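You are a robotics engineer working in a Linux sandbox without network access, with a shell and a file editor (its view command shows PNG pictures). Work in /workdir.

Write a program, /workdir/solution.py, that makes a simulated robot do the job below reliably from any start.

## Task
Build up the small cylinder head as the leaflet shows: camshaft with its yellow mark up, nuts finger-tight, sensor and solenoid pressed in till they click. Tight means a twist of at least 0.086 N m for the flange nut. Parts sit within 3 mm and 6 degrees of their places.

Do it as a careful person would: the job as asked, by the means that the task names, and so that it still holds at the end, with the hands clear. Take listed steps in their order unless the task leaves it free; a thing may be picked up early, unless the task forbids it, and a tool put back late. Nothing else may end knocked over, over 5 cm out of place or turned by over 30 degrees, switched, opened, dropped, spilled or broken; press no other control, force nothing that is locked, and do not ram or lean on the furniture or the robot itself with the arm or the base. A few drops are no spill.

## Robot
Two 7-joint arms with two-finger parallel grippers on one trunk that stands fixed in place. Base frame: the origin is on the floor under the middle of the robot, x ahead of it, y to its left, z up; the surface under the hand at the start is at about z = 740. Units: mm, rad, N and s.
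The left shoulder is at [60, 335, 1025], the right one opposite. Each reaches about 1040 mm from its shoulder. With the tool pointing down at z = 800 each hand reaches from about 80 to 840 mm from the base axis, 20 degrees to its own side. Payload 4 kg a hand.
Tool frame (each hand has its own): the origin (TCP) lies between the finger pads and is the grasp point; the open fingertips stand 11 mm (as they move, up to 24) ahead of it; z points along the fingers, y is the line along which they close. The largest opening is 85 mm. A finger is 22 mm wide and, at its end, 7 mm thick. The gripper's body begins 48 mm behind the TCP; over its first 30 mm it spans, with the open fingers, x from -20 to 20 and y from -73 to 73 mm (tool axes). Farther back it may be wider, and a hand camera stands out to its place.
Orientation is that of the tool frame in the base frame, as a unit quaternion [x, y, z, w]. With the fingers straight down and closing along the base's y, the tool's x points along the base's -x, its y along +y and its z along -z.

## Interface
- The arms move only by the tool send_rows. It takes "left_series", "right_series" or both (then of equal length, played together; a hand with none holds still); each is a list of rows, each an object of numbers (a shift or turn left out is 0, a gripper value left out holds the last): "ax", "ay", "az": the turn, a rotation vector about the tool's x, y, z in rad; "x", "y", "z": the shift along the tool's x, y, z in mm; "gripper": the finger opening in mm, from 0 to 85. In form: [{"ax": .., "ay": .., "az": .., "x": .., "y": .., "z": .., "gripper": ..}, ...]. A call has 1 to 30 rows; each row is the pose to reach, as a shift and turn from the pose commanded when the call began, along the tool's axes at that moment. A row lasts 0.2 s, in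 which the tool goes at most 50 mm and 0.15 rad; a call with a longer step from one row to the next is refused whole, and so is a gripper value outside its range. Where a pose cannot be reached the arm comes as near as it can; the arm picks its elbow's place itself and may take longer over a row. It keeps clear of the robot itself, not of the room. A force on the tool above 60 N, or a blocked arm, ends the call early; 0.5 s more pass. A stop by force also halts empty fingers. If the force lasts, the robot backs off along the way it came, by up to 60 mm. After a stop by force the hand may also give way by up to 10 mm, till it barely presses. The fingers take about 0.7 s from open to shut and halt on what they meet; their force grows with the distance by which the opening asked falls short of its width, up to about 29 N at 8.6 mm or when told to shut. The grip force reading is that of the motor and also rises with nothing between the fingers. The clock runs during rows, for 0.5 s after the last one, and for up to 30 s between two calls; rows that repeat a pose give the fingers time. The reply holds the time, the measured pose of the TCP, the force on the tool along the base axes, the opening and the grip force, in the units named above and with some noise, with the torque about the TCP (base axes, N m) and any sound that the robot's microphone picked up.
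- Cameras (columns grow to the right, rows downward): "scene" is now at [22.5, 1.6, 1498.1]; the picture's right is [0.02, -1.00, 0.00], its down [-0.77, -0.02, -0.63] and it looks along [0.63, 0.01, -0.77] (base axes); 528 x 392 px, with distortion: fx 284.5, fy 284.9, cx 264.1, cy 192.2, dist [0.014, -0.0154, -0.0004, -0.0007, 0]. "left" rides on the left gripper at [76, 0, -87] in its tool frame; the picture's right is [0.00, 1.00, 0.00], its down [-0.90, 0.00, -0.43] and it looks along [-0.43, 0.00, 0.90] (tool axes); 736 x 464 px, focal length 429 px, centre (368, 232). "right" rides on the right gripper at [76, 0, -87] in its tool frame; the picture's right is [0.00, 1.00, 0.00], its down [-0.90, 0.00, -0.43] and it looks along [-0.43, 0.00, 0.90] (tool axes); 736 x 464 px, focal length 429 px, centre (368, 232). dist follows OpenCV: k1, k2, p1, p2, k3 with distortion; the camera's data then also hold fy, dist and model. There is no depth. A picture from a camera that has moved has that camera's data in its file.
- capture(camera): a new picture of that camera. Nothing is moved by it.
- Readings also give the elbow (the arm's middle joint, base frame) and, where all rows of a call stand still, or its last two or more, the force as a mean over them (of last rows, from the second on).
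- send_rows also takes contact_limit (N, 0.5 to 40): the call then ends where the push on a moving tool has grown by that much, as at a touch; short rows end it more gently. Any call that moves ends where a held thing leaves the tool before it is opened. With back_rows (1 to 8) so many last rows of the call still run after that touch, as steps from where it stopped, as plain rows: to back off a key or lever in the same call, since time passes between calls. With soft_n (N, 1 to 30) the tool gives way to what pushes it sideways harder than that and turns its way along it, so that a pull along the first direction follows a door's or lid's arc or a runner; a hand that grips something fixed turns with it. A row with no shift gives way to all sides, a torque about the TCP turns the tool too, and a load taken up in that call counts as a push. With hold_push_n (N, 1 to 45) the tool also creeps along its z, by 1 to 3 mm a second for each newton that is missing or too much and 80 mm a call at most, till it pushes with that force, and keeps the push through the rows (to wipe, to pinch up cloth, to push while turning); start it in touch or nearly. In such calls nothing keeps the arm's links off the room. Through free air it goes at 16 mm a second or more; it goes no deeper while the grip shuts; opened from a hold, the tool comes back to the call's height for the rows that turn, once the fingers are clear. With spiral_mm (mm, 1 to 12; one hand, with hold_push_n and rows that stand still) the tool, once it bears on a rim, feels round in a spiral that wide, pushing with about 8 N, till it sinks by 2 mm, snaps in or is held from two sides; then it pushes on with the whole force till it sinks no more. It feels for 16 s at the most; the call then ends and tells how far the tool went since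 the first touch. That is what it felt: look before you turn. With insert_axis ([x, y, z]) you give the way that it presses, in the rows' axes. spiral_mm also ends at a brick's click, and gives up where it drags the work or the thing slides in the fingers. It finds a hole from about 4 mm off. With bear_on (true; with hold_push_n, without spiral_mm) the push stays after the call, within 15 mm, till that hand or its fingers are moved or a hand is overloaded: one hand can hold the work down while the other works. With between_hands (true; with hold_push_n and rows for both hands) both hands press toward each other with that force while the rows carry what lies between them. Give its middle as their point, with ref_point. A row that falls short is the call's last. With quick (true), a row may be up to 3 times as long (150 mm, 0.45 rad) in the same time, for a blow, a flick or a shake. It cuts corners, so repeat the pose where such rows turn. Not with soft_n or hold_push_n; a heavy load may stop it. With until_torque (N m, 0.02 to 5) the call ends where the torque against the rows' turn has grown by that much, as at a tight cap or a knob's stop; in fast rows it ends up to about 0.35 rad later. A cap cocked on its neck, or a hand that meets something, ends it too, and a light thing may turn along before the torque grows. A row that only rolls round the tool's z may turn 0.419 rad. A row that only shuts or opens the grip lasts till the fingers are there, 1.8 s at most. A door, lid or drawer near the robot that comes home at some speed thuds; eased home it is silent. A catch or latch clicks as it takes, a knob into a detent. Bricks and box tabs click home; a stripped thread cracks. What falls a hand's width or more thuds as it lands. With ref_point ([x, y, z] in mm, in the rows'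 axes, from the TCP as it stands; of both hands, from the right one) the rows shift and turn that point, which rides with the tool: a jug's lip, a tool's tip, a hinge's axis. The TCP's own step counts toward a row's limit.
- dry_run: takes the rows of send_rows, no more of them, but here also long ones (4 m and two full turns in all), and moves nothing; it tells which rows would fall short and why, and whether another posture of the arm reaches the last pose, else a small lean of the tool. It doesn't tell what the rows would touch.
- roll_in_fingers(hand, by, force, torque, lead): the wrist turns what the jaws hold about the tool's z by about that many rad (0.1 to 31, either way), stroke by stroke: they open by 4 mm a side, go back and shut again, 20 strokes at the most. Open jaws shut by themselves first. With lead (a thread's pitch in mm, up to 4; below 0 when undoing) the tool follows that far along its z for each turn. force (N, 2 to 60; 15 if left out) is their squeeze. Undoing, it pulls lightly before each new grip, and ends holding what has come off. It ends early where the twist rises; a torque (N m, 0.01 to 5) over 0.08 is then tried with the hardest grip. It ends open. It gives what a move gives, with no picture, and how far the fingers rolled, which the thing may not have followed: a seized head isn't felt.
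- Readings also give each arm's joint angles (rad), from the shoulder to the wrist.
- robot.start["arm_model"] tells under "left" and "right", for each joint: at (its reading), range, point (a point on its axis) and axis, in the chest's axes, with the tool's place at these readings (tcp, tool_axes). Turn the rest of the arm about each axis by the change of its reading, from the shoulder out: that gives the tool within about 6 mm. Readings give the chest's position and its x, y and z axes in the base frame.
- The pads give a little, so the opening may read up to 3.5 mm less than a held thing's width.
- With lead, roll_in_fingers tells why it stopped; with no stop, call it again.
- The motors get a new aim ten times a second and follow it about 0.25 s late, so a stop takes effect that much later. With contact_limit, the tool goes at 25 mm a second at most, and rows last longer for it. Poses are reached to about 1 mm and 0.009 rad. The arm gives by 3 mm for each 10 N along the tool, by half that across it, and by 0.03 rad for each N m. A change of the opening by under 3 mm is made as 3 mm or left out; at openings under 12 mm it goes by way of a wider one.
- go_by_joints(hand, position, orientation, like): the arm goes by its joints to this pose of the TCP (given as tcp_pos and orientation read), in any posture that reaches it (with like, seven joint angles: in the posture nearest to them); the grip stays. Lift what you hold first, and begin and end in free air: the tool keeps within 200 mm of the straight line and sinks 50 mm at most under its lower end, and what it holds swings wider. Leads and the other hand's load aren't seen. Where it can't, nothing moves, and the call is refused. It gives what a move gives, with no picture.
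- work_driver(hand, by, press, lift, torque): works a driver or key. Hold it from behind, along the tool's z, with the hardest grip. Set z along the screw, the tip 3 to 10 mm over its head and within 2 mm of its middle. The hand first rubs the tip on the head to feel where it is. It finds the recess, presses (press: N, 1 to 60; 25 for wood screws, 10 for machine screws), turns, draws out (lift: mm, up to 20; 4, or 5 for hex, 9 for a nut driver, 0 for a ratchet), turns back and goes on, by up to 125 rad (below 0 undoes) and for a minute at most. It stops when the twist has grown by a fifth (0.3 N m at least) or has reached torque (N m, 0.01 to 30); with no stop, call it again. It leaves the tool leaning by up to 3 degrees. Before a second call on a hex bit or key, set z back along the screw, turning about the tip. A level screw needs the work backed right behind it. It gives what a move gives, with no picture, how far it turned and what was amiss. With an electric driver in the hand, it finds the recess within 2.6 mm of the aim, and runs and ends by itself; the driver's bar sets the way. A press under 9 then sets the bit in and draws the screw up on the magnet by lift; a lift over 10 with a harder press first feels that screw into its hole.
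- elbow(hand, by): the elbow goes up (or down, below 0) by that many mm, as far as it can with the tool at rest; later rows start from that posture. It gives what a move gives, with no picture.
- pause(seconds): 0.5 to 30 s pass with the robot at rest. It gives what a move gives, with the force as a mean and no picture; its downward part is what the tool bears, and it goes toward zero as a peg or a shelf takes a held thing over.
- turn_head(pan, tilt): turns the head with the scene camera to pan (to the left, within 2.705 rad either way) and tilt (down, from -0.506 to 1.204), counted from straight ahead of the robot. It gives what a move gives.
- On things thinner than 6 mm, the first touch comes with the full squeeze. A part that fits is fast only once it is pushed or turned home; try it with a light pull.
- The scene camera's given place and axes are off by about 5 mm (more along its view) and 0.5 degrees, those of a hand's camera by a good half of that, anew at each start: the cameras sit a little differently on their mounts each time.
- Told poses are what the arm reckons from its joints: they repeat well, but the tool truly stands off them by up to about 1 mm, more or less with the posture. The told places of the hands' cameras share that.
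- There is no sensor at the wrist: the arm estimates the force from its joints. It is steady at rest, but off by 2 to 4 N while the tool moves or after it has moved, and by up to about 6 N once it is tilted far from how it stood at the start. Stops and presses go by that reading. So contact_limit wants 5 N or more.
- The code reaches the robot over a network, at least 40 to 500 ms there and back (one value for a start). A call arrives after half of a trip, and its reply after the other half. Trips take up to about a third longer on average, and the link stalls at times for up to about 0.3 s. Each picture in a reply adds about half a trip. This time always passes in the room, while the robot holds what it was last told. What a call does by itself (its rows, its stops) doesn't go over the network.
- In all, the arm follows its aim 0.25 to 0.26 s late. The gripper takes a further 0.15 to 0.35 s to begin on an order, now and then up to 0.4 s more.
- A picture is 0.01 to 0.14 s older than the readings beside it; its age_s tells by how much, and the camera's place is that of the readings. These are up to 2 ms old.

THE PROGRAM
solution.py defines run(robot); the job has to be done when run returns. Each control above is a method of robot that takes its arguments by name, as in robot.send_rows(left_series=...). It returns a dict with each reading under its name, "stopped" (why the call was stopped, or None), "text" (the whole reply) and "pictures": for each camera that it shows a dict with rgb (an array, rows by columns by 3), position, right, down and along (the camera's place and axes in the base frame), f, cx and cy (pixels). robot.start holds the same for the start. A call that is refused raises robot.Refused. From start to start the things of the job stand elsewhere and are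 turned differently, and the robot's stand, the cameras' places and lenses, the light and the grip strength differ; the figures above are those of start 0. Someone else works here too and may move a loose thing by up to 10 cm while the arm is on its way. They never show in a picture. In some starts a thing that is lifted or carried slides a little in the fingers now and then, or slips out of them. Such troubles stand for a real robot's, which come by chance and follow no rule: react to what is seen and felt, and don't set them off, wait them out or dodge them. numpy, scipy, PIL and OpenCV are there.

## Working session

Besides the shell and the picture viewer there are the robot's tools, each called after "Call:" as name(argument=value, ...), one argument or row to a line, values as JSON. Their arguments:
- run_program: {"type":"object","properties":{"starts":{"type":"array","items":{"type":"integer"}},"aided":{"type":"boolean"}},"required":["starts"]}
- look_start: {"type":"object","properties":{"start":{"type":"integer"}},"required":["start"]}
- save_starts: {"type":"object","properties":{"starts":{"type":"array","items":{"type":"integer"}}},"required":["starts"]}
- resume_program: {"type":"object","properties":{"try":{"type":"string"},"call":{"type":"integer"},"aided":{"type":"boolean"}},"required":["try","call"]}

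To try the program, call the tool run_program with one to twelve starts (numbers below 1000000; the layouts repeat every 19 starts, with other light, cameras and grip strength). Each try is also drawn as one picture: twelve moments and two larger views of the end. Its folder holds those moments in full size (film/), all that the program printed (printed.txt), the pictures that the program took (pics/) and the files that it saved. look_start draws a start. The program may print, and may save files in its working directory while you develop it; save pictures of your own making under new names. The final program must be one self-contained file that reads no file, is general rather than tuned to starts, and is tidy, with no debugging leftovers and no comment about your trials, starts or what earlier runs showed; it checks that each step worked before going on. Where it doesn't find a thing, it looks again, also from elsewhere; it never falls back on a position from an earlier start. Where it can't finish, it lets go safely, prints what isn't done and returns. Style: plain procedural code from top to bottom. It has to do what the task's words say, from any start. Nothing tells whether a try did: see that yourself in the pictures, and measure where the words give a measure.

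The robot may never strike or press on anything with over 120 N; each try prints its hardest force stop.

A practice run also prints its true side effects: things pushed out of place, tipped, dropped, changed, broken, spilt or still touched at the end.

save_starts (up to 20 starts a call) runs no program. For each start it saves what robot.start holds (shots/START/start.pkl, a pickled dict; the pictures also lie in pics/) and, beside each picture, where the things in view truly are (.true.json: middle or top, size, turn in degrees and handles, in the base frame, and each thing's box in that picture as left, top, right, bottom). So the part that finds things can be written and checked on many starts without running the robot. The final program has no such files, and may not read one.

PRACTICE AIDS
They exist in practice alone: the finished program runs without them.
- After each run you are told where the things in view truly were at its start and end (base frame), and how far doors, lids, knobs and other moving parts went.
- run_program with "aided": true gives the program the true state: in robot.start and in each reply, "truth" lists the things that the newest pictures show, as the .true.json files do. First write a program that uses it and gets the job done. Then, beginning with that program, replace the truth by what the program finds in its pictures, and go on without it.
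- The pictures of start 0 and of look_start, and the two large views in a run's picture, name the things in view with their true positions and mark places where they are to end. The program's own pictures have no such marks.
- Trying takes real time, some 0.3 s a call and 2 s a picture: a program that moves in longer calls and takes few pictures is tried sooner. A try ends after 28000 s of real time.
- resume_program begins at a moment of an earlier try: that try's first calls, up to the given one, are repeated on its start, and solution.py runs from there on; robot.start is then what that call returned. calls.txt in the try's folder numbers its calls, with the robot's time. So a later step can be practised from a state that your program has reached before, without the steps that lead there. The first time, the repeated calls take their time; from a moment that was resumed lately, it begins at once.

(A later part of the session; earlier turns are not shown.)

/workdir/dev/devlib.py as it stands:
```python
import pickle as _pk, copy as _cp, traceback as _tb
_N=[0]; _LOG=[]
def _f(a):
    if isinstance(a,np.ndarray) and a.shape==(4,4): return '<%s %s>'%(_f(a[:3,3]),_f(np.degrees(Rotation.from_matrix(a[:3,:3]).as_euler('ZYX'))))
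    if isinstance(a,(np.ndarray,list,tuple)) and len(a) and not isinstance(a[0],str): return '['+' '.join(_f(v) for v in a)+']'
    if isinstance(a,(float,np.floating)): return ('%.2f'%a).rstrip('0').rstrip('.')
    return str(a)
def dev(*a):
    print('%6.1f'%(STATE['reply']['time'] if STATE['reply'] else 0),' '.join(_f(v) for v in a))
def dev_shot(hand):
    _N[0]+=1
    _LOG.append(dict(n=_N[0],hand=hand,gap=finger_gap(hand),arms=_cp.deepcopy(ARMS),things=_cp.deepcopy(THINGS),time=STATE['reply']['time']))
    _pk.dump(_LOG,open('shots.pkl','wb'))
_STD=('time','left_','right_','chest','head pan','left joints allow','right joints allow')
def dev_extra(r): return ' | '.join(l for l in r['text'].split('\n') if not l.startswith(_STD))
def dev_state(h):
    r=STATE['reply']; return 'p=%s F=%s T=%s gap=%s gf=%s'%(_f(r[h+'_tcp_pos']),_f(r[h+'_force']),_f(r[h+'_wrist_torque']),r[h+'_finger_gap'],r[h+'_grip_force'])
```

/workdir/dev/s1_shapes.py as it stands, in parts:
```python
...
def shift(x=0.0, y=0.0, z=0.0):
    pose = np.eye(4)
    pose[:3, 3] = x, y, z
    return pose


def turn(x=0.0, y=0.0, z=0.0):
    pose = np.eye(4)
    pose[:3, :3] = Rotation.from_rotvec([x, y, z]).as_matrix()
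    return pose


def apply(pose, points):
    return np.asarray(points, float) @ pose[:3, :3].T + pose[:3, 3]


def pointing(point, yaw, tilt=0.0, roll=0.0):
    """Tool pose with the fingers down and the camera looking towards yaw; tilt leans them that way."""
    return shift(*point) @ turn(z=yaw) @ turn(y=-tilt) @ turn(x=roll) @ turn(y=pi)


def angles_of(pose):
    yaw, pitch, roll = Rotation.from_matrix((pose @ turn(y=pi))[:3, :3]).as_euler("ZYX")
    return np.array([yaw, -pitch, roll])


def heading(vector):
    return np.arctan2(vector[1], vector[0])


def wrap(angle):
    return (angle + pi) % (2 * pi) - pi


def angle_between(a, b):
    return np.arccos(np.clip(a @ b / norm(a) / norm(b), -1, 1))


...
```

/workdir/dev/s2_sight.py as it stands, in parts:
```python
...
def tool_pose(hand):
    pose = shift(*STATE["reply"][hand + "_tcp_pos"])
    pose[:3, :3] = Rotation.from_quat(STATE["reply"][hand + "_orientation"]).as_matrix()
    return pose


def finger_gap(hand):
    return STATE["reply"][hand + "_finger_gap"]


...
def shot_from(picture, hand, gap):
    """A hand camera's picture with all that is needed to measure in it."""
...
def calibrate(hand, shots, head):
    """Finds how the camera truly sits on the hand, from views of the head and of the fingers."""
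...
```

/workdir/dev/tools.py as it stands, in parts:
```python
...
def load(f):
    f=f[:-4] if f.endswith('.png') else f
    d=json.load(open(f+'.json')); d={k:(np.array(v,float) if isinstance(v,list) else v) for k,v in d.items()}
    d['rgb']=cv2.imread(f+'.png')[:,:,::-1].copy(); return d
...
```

```bash
cd /workdir/dev; python3 - <<'E'
import pickle
for s in range(19):
    d=pickle.load(open(f'../shots/{s}/start.pkl','rb')); print(s,d['left_tcp_pos'],d['left_joint angles'][6],d['right_tcp_pos'],d['right_joint angles'][6],d['left_orientation'][1],d['pictures']['left']['f'],d['pictures']['right']['f'],d['pictures']['left']['cx'])
E
cat > s4_motion.py <<'E'
# ---------------------------------------------------------------- moving the arms

UPPER_ARM, FOREARM, WRIST = 420.8, 314.3, 309.5
FAR_REACH, NEAR_REACH = 728.0, 258.0
CARRY_Z = TABLE + 195


def wrist_from_shoulder(hand, pose):
    return pose[:3, 3] - WRIST * pose[:3, 2] - ARMS[hand]["shoulder"]


def posture(hand, pose):
    """Arm length, wrist bend and wrist spin for this tool pose, with the elbow up and a little out."""
    span = wrist_from_shoulder(hand, pose)
    length = norm(span)
    along = span / length
    out = np.array([-along[1], along[0], 0]) / norm(along[:2])
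    up = np.cross(along, out)
    cos = np.clip((UPPER_ARM ** 2 + length ** 2 - FOREARM ** 2) / (2 * UPPER_ARM * length), -1, 1)
    forearm = span - UPPER_ARM * (cos * along + np.sqrt(1 - cos ** 2) * (0.98 * up + 0.2 * ARMS[hand]["side"] * out))
    hinge = np.cross(forearm / norm(forearm), pose[:3, 2])
    hinge = hinge * np.sign(hinge @ out) + 0.1 * out
    return length, angle_between(forearm, pose[:3, 2]), np.arctan2(hinge @ pose[:3, 0], -hinge @ pose[:3, 1])


def strain(hand, pose):
    """How awkward a pose is for the arm; infinite beyond its reach."""
    if not NEAR_REACH < norm(wrist_from_shoulder(hand, pose)) < FAR_REACH:
        return np.inf
    length, bend, spin = posture(hand, pose)
    if bend > 1.95 or abs(spin) > 2.85:
        return np.inf
    across = max(0, -ARMS[hand]["side"] * pose[1, 3] / 250)
    return (max(0, (length - 670) / 45) ** 2 + max(0, (310 - length) / 50) ** 2 + max(0, (bend - 1.6) / 0.3) ** 2
            + 2 * max(0, abs(spin) - 1.8) ** 2 + across ** 2)


def within_reach(hand, pose):
    """The pose, drawn level towards the shoulder as far as the arm's length needs it."""
    span = wrist_from_shoulder(hand, pose)
    too_far = norm(span[:2]) - np.sqrt(FAR_REACH ** 2 - span[2] ** 2)
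    return shift(*(-max(too_far, 0) * span[:2] / norm(span[:2]))) @ pose


def note_reply(hand, reply):
    STATE["reply"] = reply
    ARMS[hand]["yaw"] += wrap(angles_of(tool_pose(hand))[0] - ARMS[hand]["yaw"])
    if reply["stopped"] or dev_extra(reply): dev("   reply", hand, reply["stopped"], "|", dev_extra(reply), dev_state(hand))  # dev
    return reply


def send(hand, poses, grip=None, **options):
    """One call that takes the tool through these poses."""
    here, rows = inv(tool_pose(hand)), []
    for pose in poses:
        local = here @ pose
        values = np.r_[local[:3, 3], Rotation.from_matrix(local[:3, :3]).as_rotvec()]
        rows.append(dict(zip(("x", "y", "z", "ax", "ay", "az"), map(float, values))))
        if grip is not None:
            rows[-1]["gripper"] = float(np.clip(grip, 0, 85))
    return note_reply(hand, STATE["robot"].send_rows(**{hand + "_series": rows}, **options))


def path_between(start, goal, step, yaw_change=None):
    """Poses from start to goal that set off and arrive gently."""
    first, change = angles_of(start), angles_of(goal) - angles_of(start)
    change[0] = wrap(change[0]) if yaw_change is None else yaw_change
    count = int(max(norm(goal[:3, 3] - start[:3, 3]) / step, norm(change) / 0.13)) + 2
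    shares = np.cumsum([0.5] + [1] * (count - 2) + [0.5]) / (count - 1)
    return [pointing(start[:3, 3] + (goal[:3, 3] - start[:3, 3]) * s, *(first + change * s)) for s in shares]


def follow(hand, path, grip=None, **options):
    """Takes the tool along the path; tells whether it got through without a stop."""
    for first in range(0, len(path), 22):
        if send(hand, [within_reach(hand, pose) for pose in path[first:first + 22]], grip, **options)["stopped"]:
            return False
    return True


def go(hand, goal, step=30.0, grip=None, **options):
    return follow(hand, path_between(tool_pose(hand), goal, step), grip, **options)


def is_at(hand, goal, distance=5.0, angle=0.04):
    off = inv(goal) @ tool_pose(hand)
    return norm(off[:3, 3]) < distance and Rotation.from_matrix(off[:3, :3]).magnitude() < angle


def settle(hand, goal):
    """Takes out what the arm is still off its goal."""
    for _ in range(3):
        if is_at(hand, goal, 0.3, 0.005):
            break
        go(hand, goal)
    dev("   settled", (inv(goal) @ tool_pose(hand)))  # dev


def raised(pose, z):
    return shift(z=max(0, z - pose[2, 3])) @ pose


def travel(hand, goal, grip=None, step=42.0):
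    """Up, across over everything, and down to the goal."""
    arm, start = ARMS[hand], tool_pose(hand)
    neutral = heading(wrist_from_shoulder(hand, goal)) + arm["side"] * pi + posture(hand, goal)[2]
    yaw_change = neutral + wrap(angles_of(goal)[0] - neutral) - arm["yaw"]
    height = clear_height(start, goal)
    corners = [start, raised(start, height), raised(goal, height), goal]
    path = []
    for a, b, change in zip(corners, corners[1:], (0, yaw_change, 0)):
        if norm(a - b) > 1e-6:
            path += path_between(a, b, step, change)
    return follow(hand, path, grip) and is_at(hand, within_reach(hand, goal), 12, 0.06)


def viewpoint(camera_place, yaw, lean=0.0):
    """The tool pose that puts the camera there, looking down and by lean towards yaw."""
    pose = pointing((0, 0, 0), yaw, lean - CAMERA_LEAN)
    return shift(*(np.array(camera_place) - apply(pose, CAMERA_IN_TOOL[:3, 3]))) @ pose


def park(hand):
    side = ARMS[hand]["side"]
    goal = pointing((340, 470 * side, TABLE + 270), pi + 0.45 * side, -0.3)
    if not is_at(hand, goal, 30, 0.3):
        travel(hand, goal)


E
cat > ex4.py <<'E'
def clear_height(a,b): return TABLE+260
def run(robot):
    STATE.update(robot=robot,reply=robot.start)
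    truth={}
    def see(r):
        for t in r.get('truth',[]): truth[(t['name'],tuple(t['centre']))]=t
    see(robot.start)
    def shot(h):
        r=robot.capture(camera=h); see(r); dev_shot(h); return shot_from(r['pictures'][h],h,finger_gap(h))
    for h in HANDS:
        park(h)
    t=[t for t in truth.values() if t['name']=='small cylinder head'][0]
    head=shift(*t['centre'][:2],TABLE)@turn(z=np.radians(t['yaw']))
    for h in HANDS:
        s=ARMS[h]['side']
        for x,y in ((420,270),(730,270)):
            travel(h,viewpoint((x,y*s,TABLE+410),pi)); shot(h)
        shots=[]
        hd=heading(head[:2,3]-ARMS[h]['shoulder'][:2])
        for k in (-1,0,1):
            yaw=hd+pi+k*1.3
            p=viewpoint(head[:3,3]+[-30*np.cos(yaw),-30*np.sin(yaw),330],yaw)
            p=within_reach(h,shift(*(0*p[:3,3]))@p)
            ok=travel(h,p); shots.append(shot(h)); dev(ok,posture(h,p),STATE['reply'][h+'_joint angles'])
        dev(calibrate(h,shots,head)[1])
        park(h)
    _pk.dump(list(truth.values()),open('truth.pkl','wb'))
E
cat s1_*.py s2_*.py s4_*.py devlib.py ex4.py > ../solution.py
```

```text
0 [430.1, 162.2, 1079.6] 2.559 [444.1, -312.0, 1063.5] 2.487 1.0 428.8 428.8 368.0
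1 [489.3, 236.8, 1018.0] 2.316 [444.9, -116.1, 1037.2] 2.468 1.0 428.8 428.8 368.0
2 [451.2, 87.4, 1085.8] 2.48 [479.3, -256.9, 1069.0] 2.508 1.0 428.8 428.8 368.0
3 [482.9, 250.4, 1064.2] 2.452 [435.4, -147.7, 1047.3] 2.482 1.0 428.8 428.8 368.0
4 [435.2, 147.7, 1101.6] 2.512 [413.4, -201.4, 1091.8] 2.463 1.0 428.8 428.8 368.0
5 [515.8, 328.2, 1012.1] -2.866 [520.5, -157.3, 1017.6] 2.506 1.0 428.8 428.8 368.0
6 [503.6, 203.6, 1054.1] 2.524 [409.0, -209.5, 1086.2] 2.667 1.0 428.8 428.8 368.0
7 [515.3, 173.0, 1044.0] 2.491 [493.8, -227.6, 1024.0] 2.429 1.0 428.8 428.8 368.0
8 [516.3, 170.3, 1044.6] 2.594 [482.3, -250.5, 1032.3] 2.473 1.0 428.8 428.8 368.0
9 [509.2, 191.0, 1034.4] 2.508 [430.4, -162.1, 1091.3] 2.583 1.0 428.8 428.8 368.0
10 [405.5, 216.6, 1092.4] 2.763 [496.8, -220.4, 1019.1] 2.546 1.0 428.8 428.8 368.0
11 [534.2, 98.5, 1014.3] 2.473 [518.0, -346.6, 1031.5] -2.639 1.0 428.8 428.8 368.0
12 [479.0, 258.3, 1056.4] 2.295 [441.6, -126.7, 1092.4] 2.529 1.0 428.8 428.8 368.0
13 [441.5, 129.2, 1102.0] 2.485 [472.7, -267.8, 1060.3] 2.686 1.0 428.8 428.8 368.0
14 [410.7, 206.9, 1082.6] 2.335 [480.3, -254.5, 1044.1] 2.492 1.0 428.8 428.8 368.0
15 [487.2, 241.1, 1016.5] 2.48 [444.1, -119.3, 1042.9] 2.471 1.0 428.8 428.8 368.0
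16 [452.7, 84.2, 1092.4] 2.478 [456.8, -294.3, 1042.9] 2.4 1.0 428.8 428.8 368.0
17 [445.7, 114.7, 1104.7] 2.484 [400.2, -226.0, 1107.3] 2.503 1.0 428.8 428.8 368.0
18 [501.2, 210.4, 1032.0] 2.464 [444.8, -117.4, 1047.1] 2.47 1.0 428.8 428.8 368.0
```

Call:
run_program(
  starts=[0],
  aided=true,
)

```text
start 0: the program ran to its end; ended at 65 s after 26 calls; force stops 0; side effects: none; picture: runs/006_start0/film.png
truly, at the start (base frame, mm): small cylinder head middle [582.0, 38.0, 804.0], turned 1.0 degrees; bucket tappet middle [604.0, -207.0, 752.0], turned -79.0 degrees; bucket tappet middle [508.0, -107.0, 752.0], turned -90.0 degrees; bucket tappet middle [559.0, -481.0, 752.0], turned -10.0 degrees; bucket tappet middle [449.0, -309.0, 752.0], turned -23.0 degrees; short camshaft middle [730.0, 272.0, 785.0], turned -99.0 degrees; camshaft bearing cap middle [609.0, 449.0, 750.0], turned 16.0 degrees; camshaft bearing cap middle [598.0, 325.0, 750.0], turned 151.0 degrees; flange nut middle [744.0, -150.0, 746.0], turned -52.0 degrees; flange nut middle [524.0, -268.0, 746.0], turned -171.0 degrees; flange nut middle [559.0, -178.0, 746.0], turned -172.0 degrees; flange nut middle [436.0, -177.0, 746.0], turned 21.0 degrees; cam sensor middle [813.0, -236.0, 752.0], turned 34.0 degrees; oil solenoid middle [572.0, -103.0, 752.0], turned -152.0 degrees; sensor stand middle [660.0, -241.0, 755.0], turned -99.0 degrees
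truly, at the end (base frame, mm): small cylinder head middle [582.0, 38.0, 804.0], turned 1.0 degrees; bucket tappet middle [604.0, -207.0, 752.0], turned -79.0 degrees; bucket tappet middle [508.0, -107.0, 752.0], turned -90.0 degrees; bucket tappet middle [559.0, -481.0, 752.0], turned -10.0 degrees; bucket tappet middle [449.0, -309.0, 752.0], turned -23.0 degrees; short camshaft middle [730.0, 272.0, 785.0], turned -99.0 degrees; camshaft bearing cap middle [609.0, 449.0, 750.0], turned 16.0 degrees; camshaft bearing cap middle [598.0, 325.0, 750.0], turned 151.0 degrees; flange nut middle [744.0, -150.0, 746.0], turned -52.0 degrees; flange nut middle [524.0, -268.0, 746.0], turned -171.0 degrees; flange nut middle [559.0, -178.0, 746.0], turned -172.0 degrees; flange nut middle [436.0, -177.0, 746.0], turned 21.0 degrees; cam sensor middle [813.0, -236.0, 752.0], turned 34.0 degrees; oil solenoid middle [572.0, -103.0, 752.0], turned -152.0 degrees
  25.2 True [617.35 1.22 -1.55] [-0.17 0.99 -1.15 1.14 0.48 1.26 1.08]
  29.8 True [512.98 0.63 0.24] [0.13 0.55 -0.57 1.61 0.52 0.66 -0.41]
  34.4 True [617.35 1.33 1.76] [0.67 0.73 -0.13 1.17 0.55 1.28 -1.72]
  34.4 calibrated left [2.48 0.48 0.84] [-0.36 -0.23 0.16] head [581.6 37.67 740.03] 0.66 views [-0.05 -0.06 0.01 -0.24 0.03 -0.05 0.29 0.03 0.04]
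  34.4 0.88
  48.7 True [655.06 1.4 -1.69] [-1.9 -1.18 -1.59 0.96 -0.88 1.5 -0.9]
  53.1 True [550.52 0.69 -0.21] [-1.97 -0.81 -2 1.46 -1.05 1 0.76]
  57.7 True [655.06 1.31 1.51] [-2.49 -0.91 -2.4 0.95 -0.99 1.58 1.88]
  57.7 calibrated right [-0.91 0.86 -1.24] [-0.17 0.25 0.22] head [580.89 39.38 740.9] 0.88 views [0.22 0.02 -0.23 -0.1 0.42 0.03 -0.12 -0.44 0.29]
  57.7 0.88
```

```bash
cd /workdir/dev; python3 - <<'E'
import re
s=open('s4_motion.py').read()
a=s.index('def posture('); b=s.index('def within_reach(')
s=s[:a]+'''def twist_about(axis, a, b):
    return np.arctan2(np.cross(a, b) @ axis, a @ b)


def joints_for(hand, pose, swivel):
    """The seven joint angles for a tool pose, with the elbow up and swung out by swivel."""
    mirror = np.array([1, ARMS[hand]["side"], 1])
    span, tool_x, tool_z = (v * mirror for v in (wrist_from_shoulder(hand, pose), pose[:3, 0], pose[:3, 2]))
    length = norm(span)
    out = np.array([-span[1], span[0], 0]) / norm(span[:2])
    aside = np.cos(swivel) * np.cross(span, out) / length + np.sin(swivel) * out
    lift = np.arccos(np.clip((UPPER_ARM ** 2 + length ** 2 - FOREARM ** 2) / (2 * UPPER_ARM * length), -1, 0.9999))
    upper = np.cos(lift) * span / length + np.sin(lift) * aside
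    fore = (span - UPPER_ARM * upper) / FOREARM
    elbow, wrist = np.cross(upper, fore), np.cross(fore, tool_z)
    way = 1 if wrist @ elbow > -0.3 * norm(wrist) * norm(elbow) else -1
    return np.array([-heading(upper), np.arccos(upper[2]), twist_about(upper, [-upper[1], upper[0], 0], elbow),
                     angle_between(upper, fore), twist_about(fore, elbow, way * wrist),
                     way * angle_between(fore, tool_z), twist_about(tool_z, way * wrist, np.cross(tool_x, tool_z))])


def posture(hand, pose):
    """How awkward a pose is for the arm (infinite beyond its reach), and the best joint angles for it."""
    length = norm(wrist_from_shoulder(hand, pose))
    if not NEAR_REACH < length < FAR_REACH + 0.1:
        return np.inf, None
    best = np.inf, None
    for swivel in (0.3, 0.6, 0.0):
        joints = joints_for(hand, pose, swivel)
        if abs(joints[5]) < 1.95 and abs(joints[6]) < 2.9:
            cost = (3 * (swivel - 0.3) ** 2 + max(0, (abs(joints[5]) - 1.6) / 0.3) ** 2 + 30 * max(0, 0.25 - joints[1]) ** 2
                    + 2 * max(0, abs(joints[6]) - 1.9) ** 2)
            best = min(best, (cost, joints), key=lambda option: option[0])
            if cost < 0.27:
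                break
    across = max(0, -ARMS[hand]["side"] * pose[1, 3] / 250)
    return best[0] + max(0, (length - 670) / 45) ** 2 + max(0, (310 - length) / 50) ** 2 + across ** 2, best[1]


'''+s[b:]
open('s4_motion.py','w').write(s)
E
python3 - <<'E'
from off import *
d=pickle.load(open('../shots/0/start.pkl','rb'))
def fk(hand,q):
    m=d['arm_model'][hand]; T=np.eye(4)
    for p,a,q0,qq in zip(m['point'],m['axis'],m['at'],q): T=T@shift(*p)@turn(*(np.array(a)*(qq-q0)))@shift(*-np.array(p))
    E=shift(*m['tcp']); E[:3,:3]=np.array(m['tool_axes']).T
    return shift(0,0,1025)@T@E
rng=np.random.default_rng(0)
for h in HANDS:
    S=[]
    def rp():
        while 1:
            p=pointing((rng.uniform(290,800),ARMS[h]['side']*rng.uniform(-150,480),935),rng.uniform(0,7),0)
            c,j=posture(h,p)
            if c<3: return p,j
    for i in range(200):
        (a,ja),(b,jb)=rp(),rp()
        e=fk(h,ja); path=np.array([fk(h,ja+(jb-ja)*t) for t in np.linspace(0,1,11)])
        u=(b-a)[:3,3]; u/=norm(u); r=path[:,:3,3]-a[:3,3]
        S.append((norm((e-a)[:3,3]),norm((e-a)[:3,:3]),935-path[:,2,3].min(),norm(r-np.outer(r@u,u),axis=1).max(),np.arccos(-path[:,2,2].max().clip(-1,1))))
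    print(h,'fk err, rot err, sink, stray, tilt\n',np.round(np.percentile(S,[50,90,100],axis=0),2))
E
```

```text
left fk err, rot err, sink, stray, tilt
 [[ 7.780e+00  0.000e+00 -3.110e+00  2.001e+01  2.000e-02]
 [ 1.553e+01  0.000e+00  1.340e+00  6.844e+01  8.000e-02]
 [ 2.213e+01  0.000e+00  2.157e+01  1.193e+02  2.700e-01]]
right fk err, rot err, sink, stray, tilt
 [[ 7.4700e+00  0.0000e+00 -2.9100e+00  2.5570e+01  2.0000e-02]
 [ 1.5870e+01  0.0000e+00  2.1600e+00  6.9690e+01  1.1000e-01]
 [ 2.2770e+01  0.0000e+00  1.4670e+01  1.6655e+02  2.1000e-01]]
```

```bash
cd /workdir; ls -la . dev runs; wc -l dev/*.py
```

```text
.:
total 56
drwxr-xr-x  7 agent agent  4096 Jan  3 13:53 .
drwxr-xr-x 22 root  root   4096 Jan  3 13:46 ..
drwxr-xr-x  2 agent agent  4096 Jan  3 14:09 dev
drwxr-xr-x  2 agent agent  4096 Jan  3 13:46 pics
drwxr-xr-x  7 agent agent  4096 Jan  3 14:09 runs
drwxr-xr-x 21 agent agent  4096 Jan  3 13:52 shots
-rw-r--r--  1 agent agent 28280 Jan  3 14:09 solution.py
drwxr-xr-x  3 agent agent  4096 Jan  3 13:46 start0

dev:
total 112
drwxr-xr-x 2 agent agent  4096 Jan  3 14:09 .
drwxr-xr-x 7 agent agent  4096 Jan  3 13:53 ..
-rw-r--r-- 1 agent agent  1881 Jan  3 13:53 base0.py
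-rw-r--r-- 1 agent agent  2734 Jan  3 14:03 base1.py
-rw-r--r-- 1 agent agent  1148 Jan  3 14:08 devlib.py
-rw-r--r-- 1 agent agent  1103 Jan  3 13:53 ex1.py
-rw-r--r-- 1 agent agent  1113 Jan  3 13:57 ex2.py
-rw-r--r-- 1 agent agent   371 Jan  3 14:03 ex3.py
-rw-r--r-- 1 agent agent  1159 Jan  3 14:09 ex4.py
-rw-r--r-- 1 agent agent  1288 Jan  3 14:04 fit_fing.py
-rw-r--r-- 1 agent agent  1308 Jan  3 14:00 fit_head.py
-rw-r--r-- 1 agent agent  1690 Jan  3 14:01 fit_head2.py
-rw-r--r-- 1 agent agent  3163 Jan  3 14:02 fit_parts.py
-rw-r--r-- 1 agent agent  1414 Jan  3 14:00 head_fit.pkl
-rw-r--r-- 1 agent agent  1238 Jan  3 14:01 head_fit2.pkl
-rw-r--r-- 1 agent agent   485 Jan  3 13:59 mont.py
-rw-r--r-- 1 agent agent  2351 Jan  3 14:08 off.py
-rw-r--r-- 1 agent agent  8281 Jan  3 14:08 s1_shapes.py
-rw-r--r-- 1 agent agent 12266 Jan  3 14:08 s2_sight.py
-rw-r--r-- 1 agent agent  6264 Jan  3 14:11 s4_motion.py
-rw-r--r-- 1 agent agent  6699 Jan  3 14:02 tools.py

runs:
total 28
drwxr-xr-x 7 agent agent 4096 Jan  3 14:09 .
drwxr-xr-x 7 agent agent 4096 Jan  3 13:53 ..
drwxr-xr-x 3 agent agent 4096 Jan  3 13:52 002_start1
drwxr-xr-x 4 agent agent 4096 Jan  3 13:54 003_start0
drwxr-xr-x 4 agent agent 4096 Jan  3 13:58 004_start0
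drwxr-xr-x 4 agent agent 4096 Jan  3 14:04 005_start0
drwxr-xr-x 4 agent agent 4096 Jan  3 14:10 006_start0
   39 dev/base0.py
   44 dev/base1.py
   17 dev/devlib.py
   23 dev/ex1.py
   21 dev/ex2.py
    8 dev/ex3.py
   27 dev/ex4.py
   20 dev/fit_fing.py
   20 dev/fit_head.py
   27 dev/fit_head2.py
   45 dev/fit_parts.py
    9 dev/mont.py
   36 dev/off.py
  191 dev/s1_shapes.py
  246 dev/s2_sight.py
  142 dev/s4_motion.py
  113 dev/tools.py
 1028 total
```

```bash
cd /workdir/dev; cat s1_shapes.py
```

```text
"""Builds up the small cylinder head: tappets, camshaft, caps, nuts, solenoid and sensor.

Every thing is found by laying its drawn edges over the hand cameras' pictures. Each part is
measured again in the fingers, set into its place by feel and then checked by sight.
Poses are 4 x 4 matrices in the base frame; lengths are in mm, angles in rad.
"""
import cv2
import numpy as np
from numpy import pi
from numpy.linalg import inv, norm
from scipy.spatial.transform import Rotation

# ---------------------------------------------------------------- poses

TABLE = 740.0
HANDS = ("left", "right")


def shift(x=0.0, y=0.0, z=0.0):
    pose = np.eye(4)
    pose[:3, 3] = x, y, z
    return pose


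def turn(x=0.0, y=0.0, z=0.0):
    pose = np.eye(4)
    pose[:3, :3] = Rotation.from_rotvec([x, y, z]).as_matrix()
    return pose


def apply(pose, points):
    return np.asarray(points, float) @ pose[:3, :3].T + pose[:3, 3]


def pointing(point, yaw, tilt=0.0, roll=0.0):
    """Tool pose with the fingers down and the camera looking towards yaw; tilt leans them that way."""
    return shift(*point) @ turn(z=yaw) @ turn(y=-tilt) @ turn(x=roll) @ turn(y=pi)


def angles_of(pose):
    yaw, pitch, roll = Rotation.from_matrix((pose @ turn(y=pi))[:3, :3]).as_euler("ZYX")
    return np.array([yaw, -pitch, roll])


def heading(vector):
    return np.arctan2(vector[1], vector[0])


def wrap(angle):
    return (angle + pi) % (2 * pi) - pi


def angle_between(a, b):
    return np.arccos(np.clip(a @ b / norm(a) / norm(b), -1, 1))


# ---------------------------------------------------------------- shapes of the things
# A shape has solids (upright rods and blocks), the edges that show in a picture, and the rods
# whose side outlines show.

def rod(z0, z1, radius, x=0.0, y=0.0):
    return {"round": True, "middle": np.array([x, y, (z0 + z1) / 2]),
            "half": np.array([radius, radius, (z1 - z0) / 2])}


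def block(x0, x1, y0, y1, z0, z1):
    low, high = np.array([x0, y0, z0], float), np.array([x1, y1, z1], float)
    return {"round": False, "middle": (low + high) / 2, "half": np.abs(high - low) / 2}


def ring(z, radius, x=0.0, y=0.0, pitch=1.5):
    a = np.linspace(0, 2 * pi, max(16, int(2 * pi * radius / pitch)), endpoint=False) + 0.03
    return np.stack([x + radius * np.cos(a), y + radius * np.sin(a), z + 0 * a, -np.sin(a), np.cos(a), 0 * a], 1)


def line(a, b, pitch=1.5):
    a, b = np.array(a, float), np.array(b, float)
    count = max(2, int(norm(b - a) / pitch))
    points = a + (b - a) * (np.arange(count)[:, None] + 0.5) / count
    return np.hstack([points, np.tile((b - a) / norm(b - a), (count, 1))])


def polygon(corners, z, pitch=1.5):
    return np.vstack([line([*a, z], [*b, z], pitch) for a, b in zip(corners, np.roll(corners, -1, 0))])


def rectangle(x0, x1, y0, y1, z, pitch=1.5):
    return polygon([(x0, y0), (x1, y0), (x1, y1), (x0, y1)], z, pitch)


def shape(solids, edges, outlined=()):
    return {"solids": list(solids), "edges": np.vstack(edges), "outlined": list(outlined)}


def stepped(steps, more_solids=(), more_edges=(), pitch=1.5):
    """A turned part from its steps (from, to, radius)."""
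    rods = [rod(*step) for step in steps]
    rings = [ring(z, radius, pitch=pitch) for z0, z1, radius in steps for z in (z0, z1)]
    return shape(rods + list(more_solids), rings + list(more_edges), rods)


def plug_shape(length):
    return stepped([(2, 15, 8), (15, 17, 8.4), (17, 22, 8), (22, 25, 12.4), (25, length - 12, 11.4),
                    (length - 12, length, 7.5)], [rod(0, 2, 6.3)], [ring(0, 6.3)])


# The head's frame: x along the camshaft, towards the sensor's corner; z up from the table.
CAM_Y, CAM_Z, CAP_TOP, STUD_TOP, BORE_TOP, PORT_TOP = 14.0, 99.0, 119.0, 127.0, 72.0, 84.0
BORES = [(x, CAM_Y) for x in (-81, -29, 29, 81)]
SADDLES = [(x, CAM_Y) for x in (-55, 55)]
STUDS = [(x, y + side) for x, y in SADDLES for side in (-24, 24)]
PORTS = {"solenoid": (-5, -43), "sensor": (88, -43)}
BOLT_HOLES = [(90, 48), (0, 48), (-90, 48), (40, -43), (-88, -43)]
PLUG_LENGTH = {"solenoid": 68.0, "sensor": 56.0}
HEXAGON = [(7.5 * np.cos(a), 7.5 * np.sin(a)) for a in np.arange(6) * pi / 3]

SHAPES = {
    "head": shape(
        [block(-112, 112, -66, 66, 0, 59)]
        + [block(-112, 112, 60 * s, 66 * s, 59, 63) for s in (-1, 1)]
        + [block(106 * s, 112 * s, -66, 66, 59, 63) for s in (-1, 1)]
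        + [rod(59, 70.5, 18.4, x, y) for x, y in BORES]
        + [rod(59, 82.6, 12.7, x, y) for x, y in PORTS.values()]
        + [block(x - 9, x + 9, y - 33, y + 33, 59, CAM_Z) for x, y in SADDLES]
        + [rod(CAM_Z, STUD_TOP, 3.9, x, y) for x, y in STUDS],
        [rectangle(-111.9, 111.9, -65.9, 65.9, 63, 4)]
        + [ring(60, radius, x, y) for x, y in BOLT_HOLES for radius in (5.05, 9)]
        + [ring(z, radius, x, y, 3) for x, y in BORES for z, radius in ((71.7, 18.45), (70.5, 15.15))]
        + [ring(z, radius, x, y, 2) for x, y in PORTS.values() for z, radius in ((83.7, 12.7), (82.6, 8.55))]
        + [rectangle(x - 9.1, x + 9.1, y + 12.1 * s, y + 33.1 * s, CAM_Z, 4) for x, y in SADDLES for s in (-1, 1)]
        + [ring(STUD_TOP, 2.8, x, y) for x, y in STUDS]),
    "tappet": shape([rod(0, 23.5, 15)], [ring(24, 14.6, pitch=1), ring(0.5, 15, pitch=4)], [rod(1, 23, 15)]),
    # The camshaft's z runs along it, away from the flange; its x points to the yellow mark.
    "camshaft": stepped(
        [(-129.5, -118, 20.8), (-118, -87, 11.5), (-68.8, -66, 15.5), (-66, -44, 11.9), (-44, -41.2, 15.5),
         (-23, 23, 11.5), (46.4, 63.6, 11.9), (87, 99.7, 11.5)],
        [rod(-118, 99, 11.4)] + [rod(z - 6, z + 6, 16) for z in (-81, -29, 29, 81)]
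        + [rod(z - 6, z + 6, 10, y=y) for z, y in ((-81, -12.5), (-29, 12.5), (29, -12.5), (81, 12.5))],
        [ring(z + side, 16, pitch=2.5) for z in (-81, -29, 29, 81) for side in (-6.1, 6.1)], pitch=2.5),
    "cap": shape(
        [block(-9, 9, -16, 16, 0, 20)] + [rod(0, 20, 9, y=y) for y in (-24, 24)],
        [ring(20, radius, y=y, pitch=1) for y in (-24, 24) for radius in (4.3, 8.75)]
        + [line([x, -16, 20], [x, 16, 20], 1) for x in (-9.05, 9.05)]),
    "nut": shape([rod(0, 1.5, 8.4), rod(1.5, 12, 6.6)],
                 [ring(12, 4.15, pitch=0.7), polygon(HEXAGON, 12, 1), ring(1, 8.4)]),
    "solenoid": plug_shape(PLUG_LENGTH["solenoid"]),
    "sensor": plug_shape(PLUG_LENGTH["sensor"]),
    "stand": shape([block(-60, 60, -25, 25, 0, 5)] + [rod(5, 31, 12.4, x) for x in (-30, 30)],
                   [rectangle(-60, 60, -25, 25, 5, 3)] + [ring(31, r, x) for x in (-30, 30) for r in (9.3, 12.4)]),
}


def fingertip(gap):
    """How far the fingertips stand ahead of the TCP at this opening."""
    return np.sqrt(57.5 ** 2 - (gap / 2 - 5.5) ** 2) - 33.1


def gripper_solids(gap):
    tip = fingertip(gap)
    solids = [block(-20, 20, -42, 42, -100, -48), rod(-300, -100, 40), block(60, 101, -17, 17, -120, -80),
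              block(35, 70, -8, 8, -130, -103), block(-56, -30, -17, 17, -123, -84),
              block(35, 82, -47, 47, -166, -143)]
    for side in (-1, 1):
        inner = side * gap / 2
        solids += [block(-11, 11, inner, inner + side * 7, tip - 38, tip),
                   block(-8, 8, inner, inner + side * 13.5, tip - 38, tip - 6),
                   block(-14, 14, inner, inner + side * 33, tip - 60, tip - 42),
                   block(-19, 19, inner, inner + side * 17, tip - 60, tip - 36),
                   block(-19, 19, side * min(gap / 2, 10), side * (62 + gap / 6), -96, tip - 60)]
    return solids


def finger_shape(gap):
    tip, edges = fingertip(gap), []
    for side in (-1, 1):
        y = side * gap / 2
        edges += [line([-6, y, tip], [5, y, tip], 0.6), line([-10.9, y, tip - 6], [-10.9, y, tip - 30], 1),
                  line([10.9, y + side * 6.7, tip - 5], [10.9, y + side * 6.7, tip - 12], 0.7),
                  line([9.6, y + side * 1.5, tip - 1.3], [9.6, y + side * 5.7, tip - 1.3], 0.4)]
    return shape([], edges)


def corners_of(solid):
    """Points whose hull is the solid."""
    if solid["round"]:
        around = [(np.cos(a), np.sin(a)) for a in np.arange(12) * pi / 6]
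    else:
        around = [(-1, -1), (-1, 1), (1, 1), (1, -1)]
    return solid["middle"] + solid["half"] * np.array([(x, y, z) for x, y in around for z in (-1, 1)])
```

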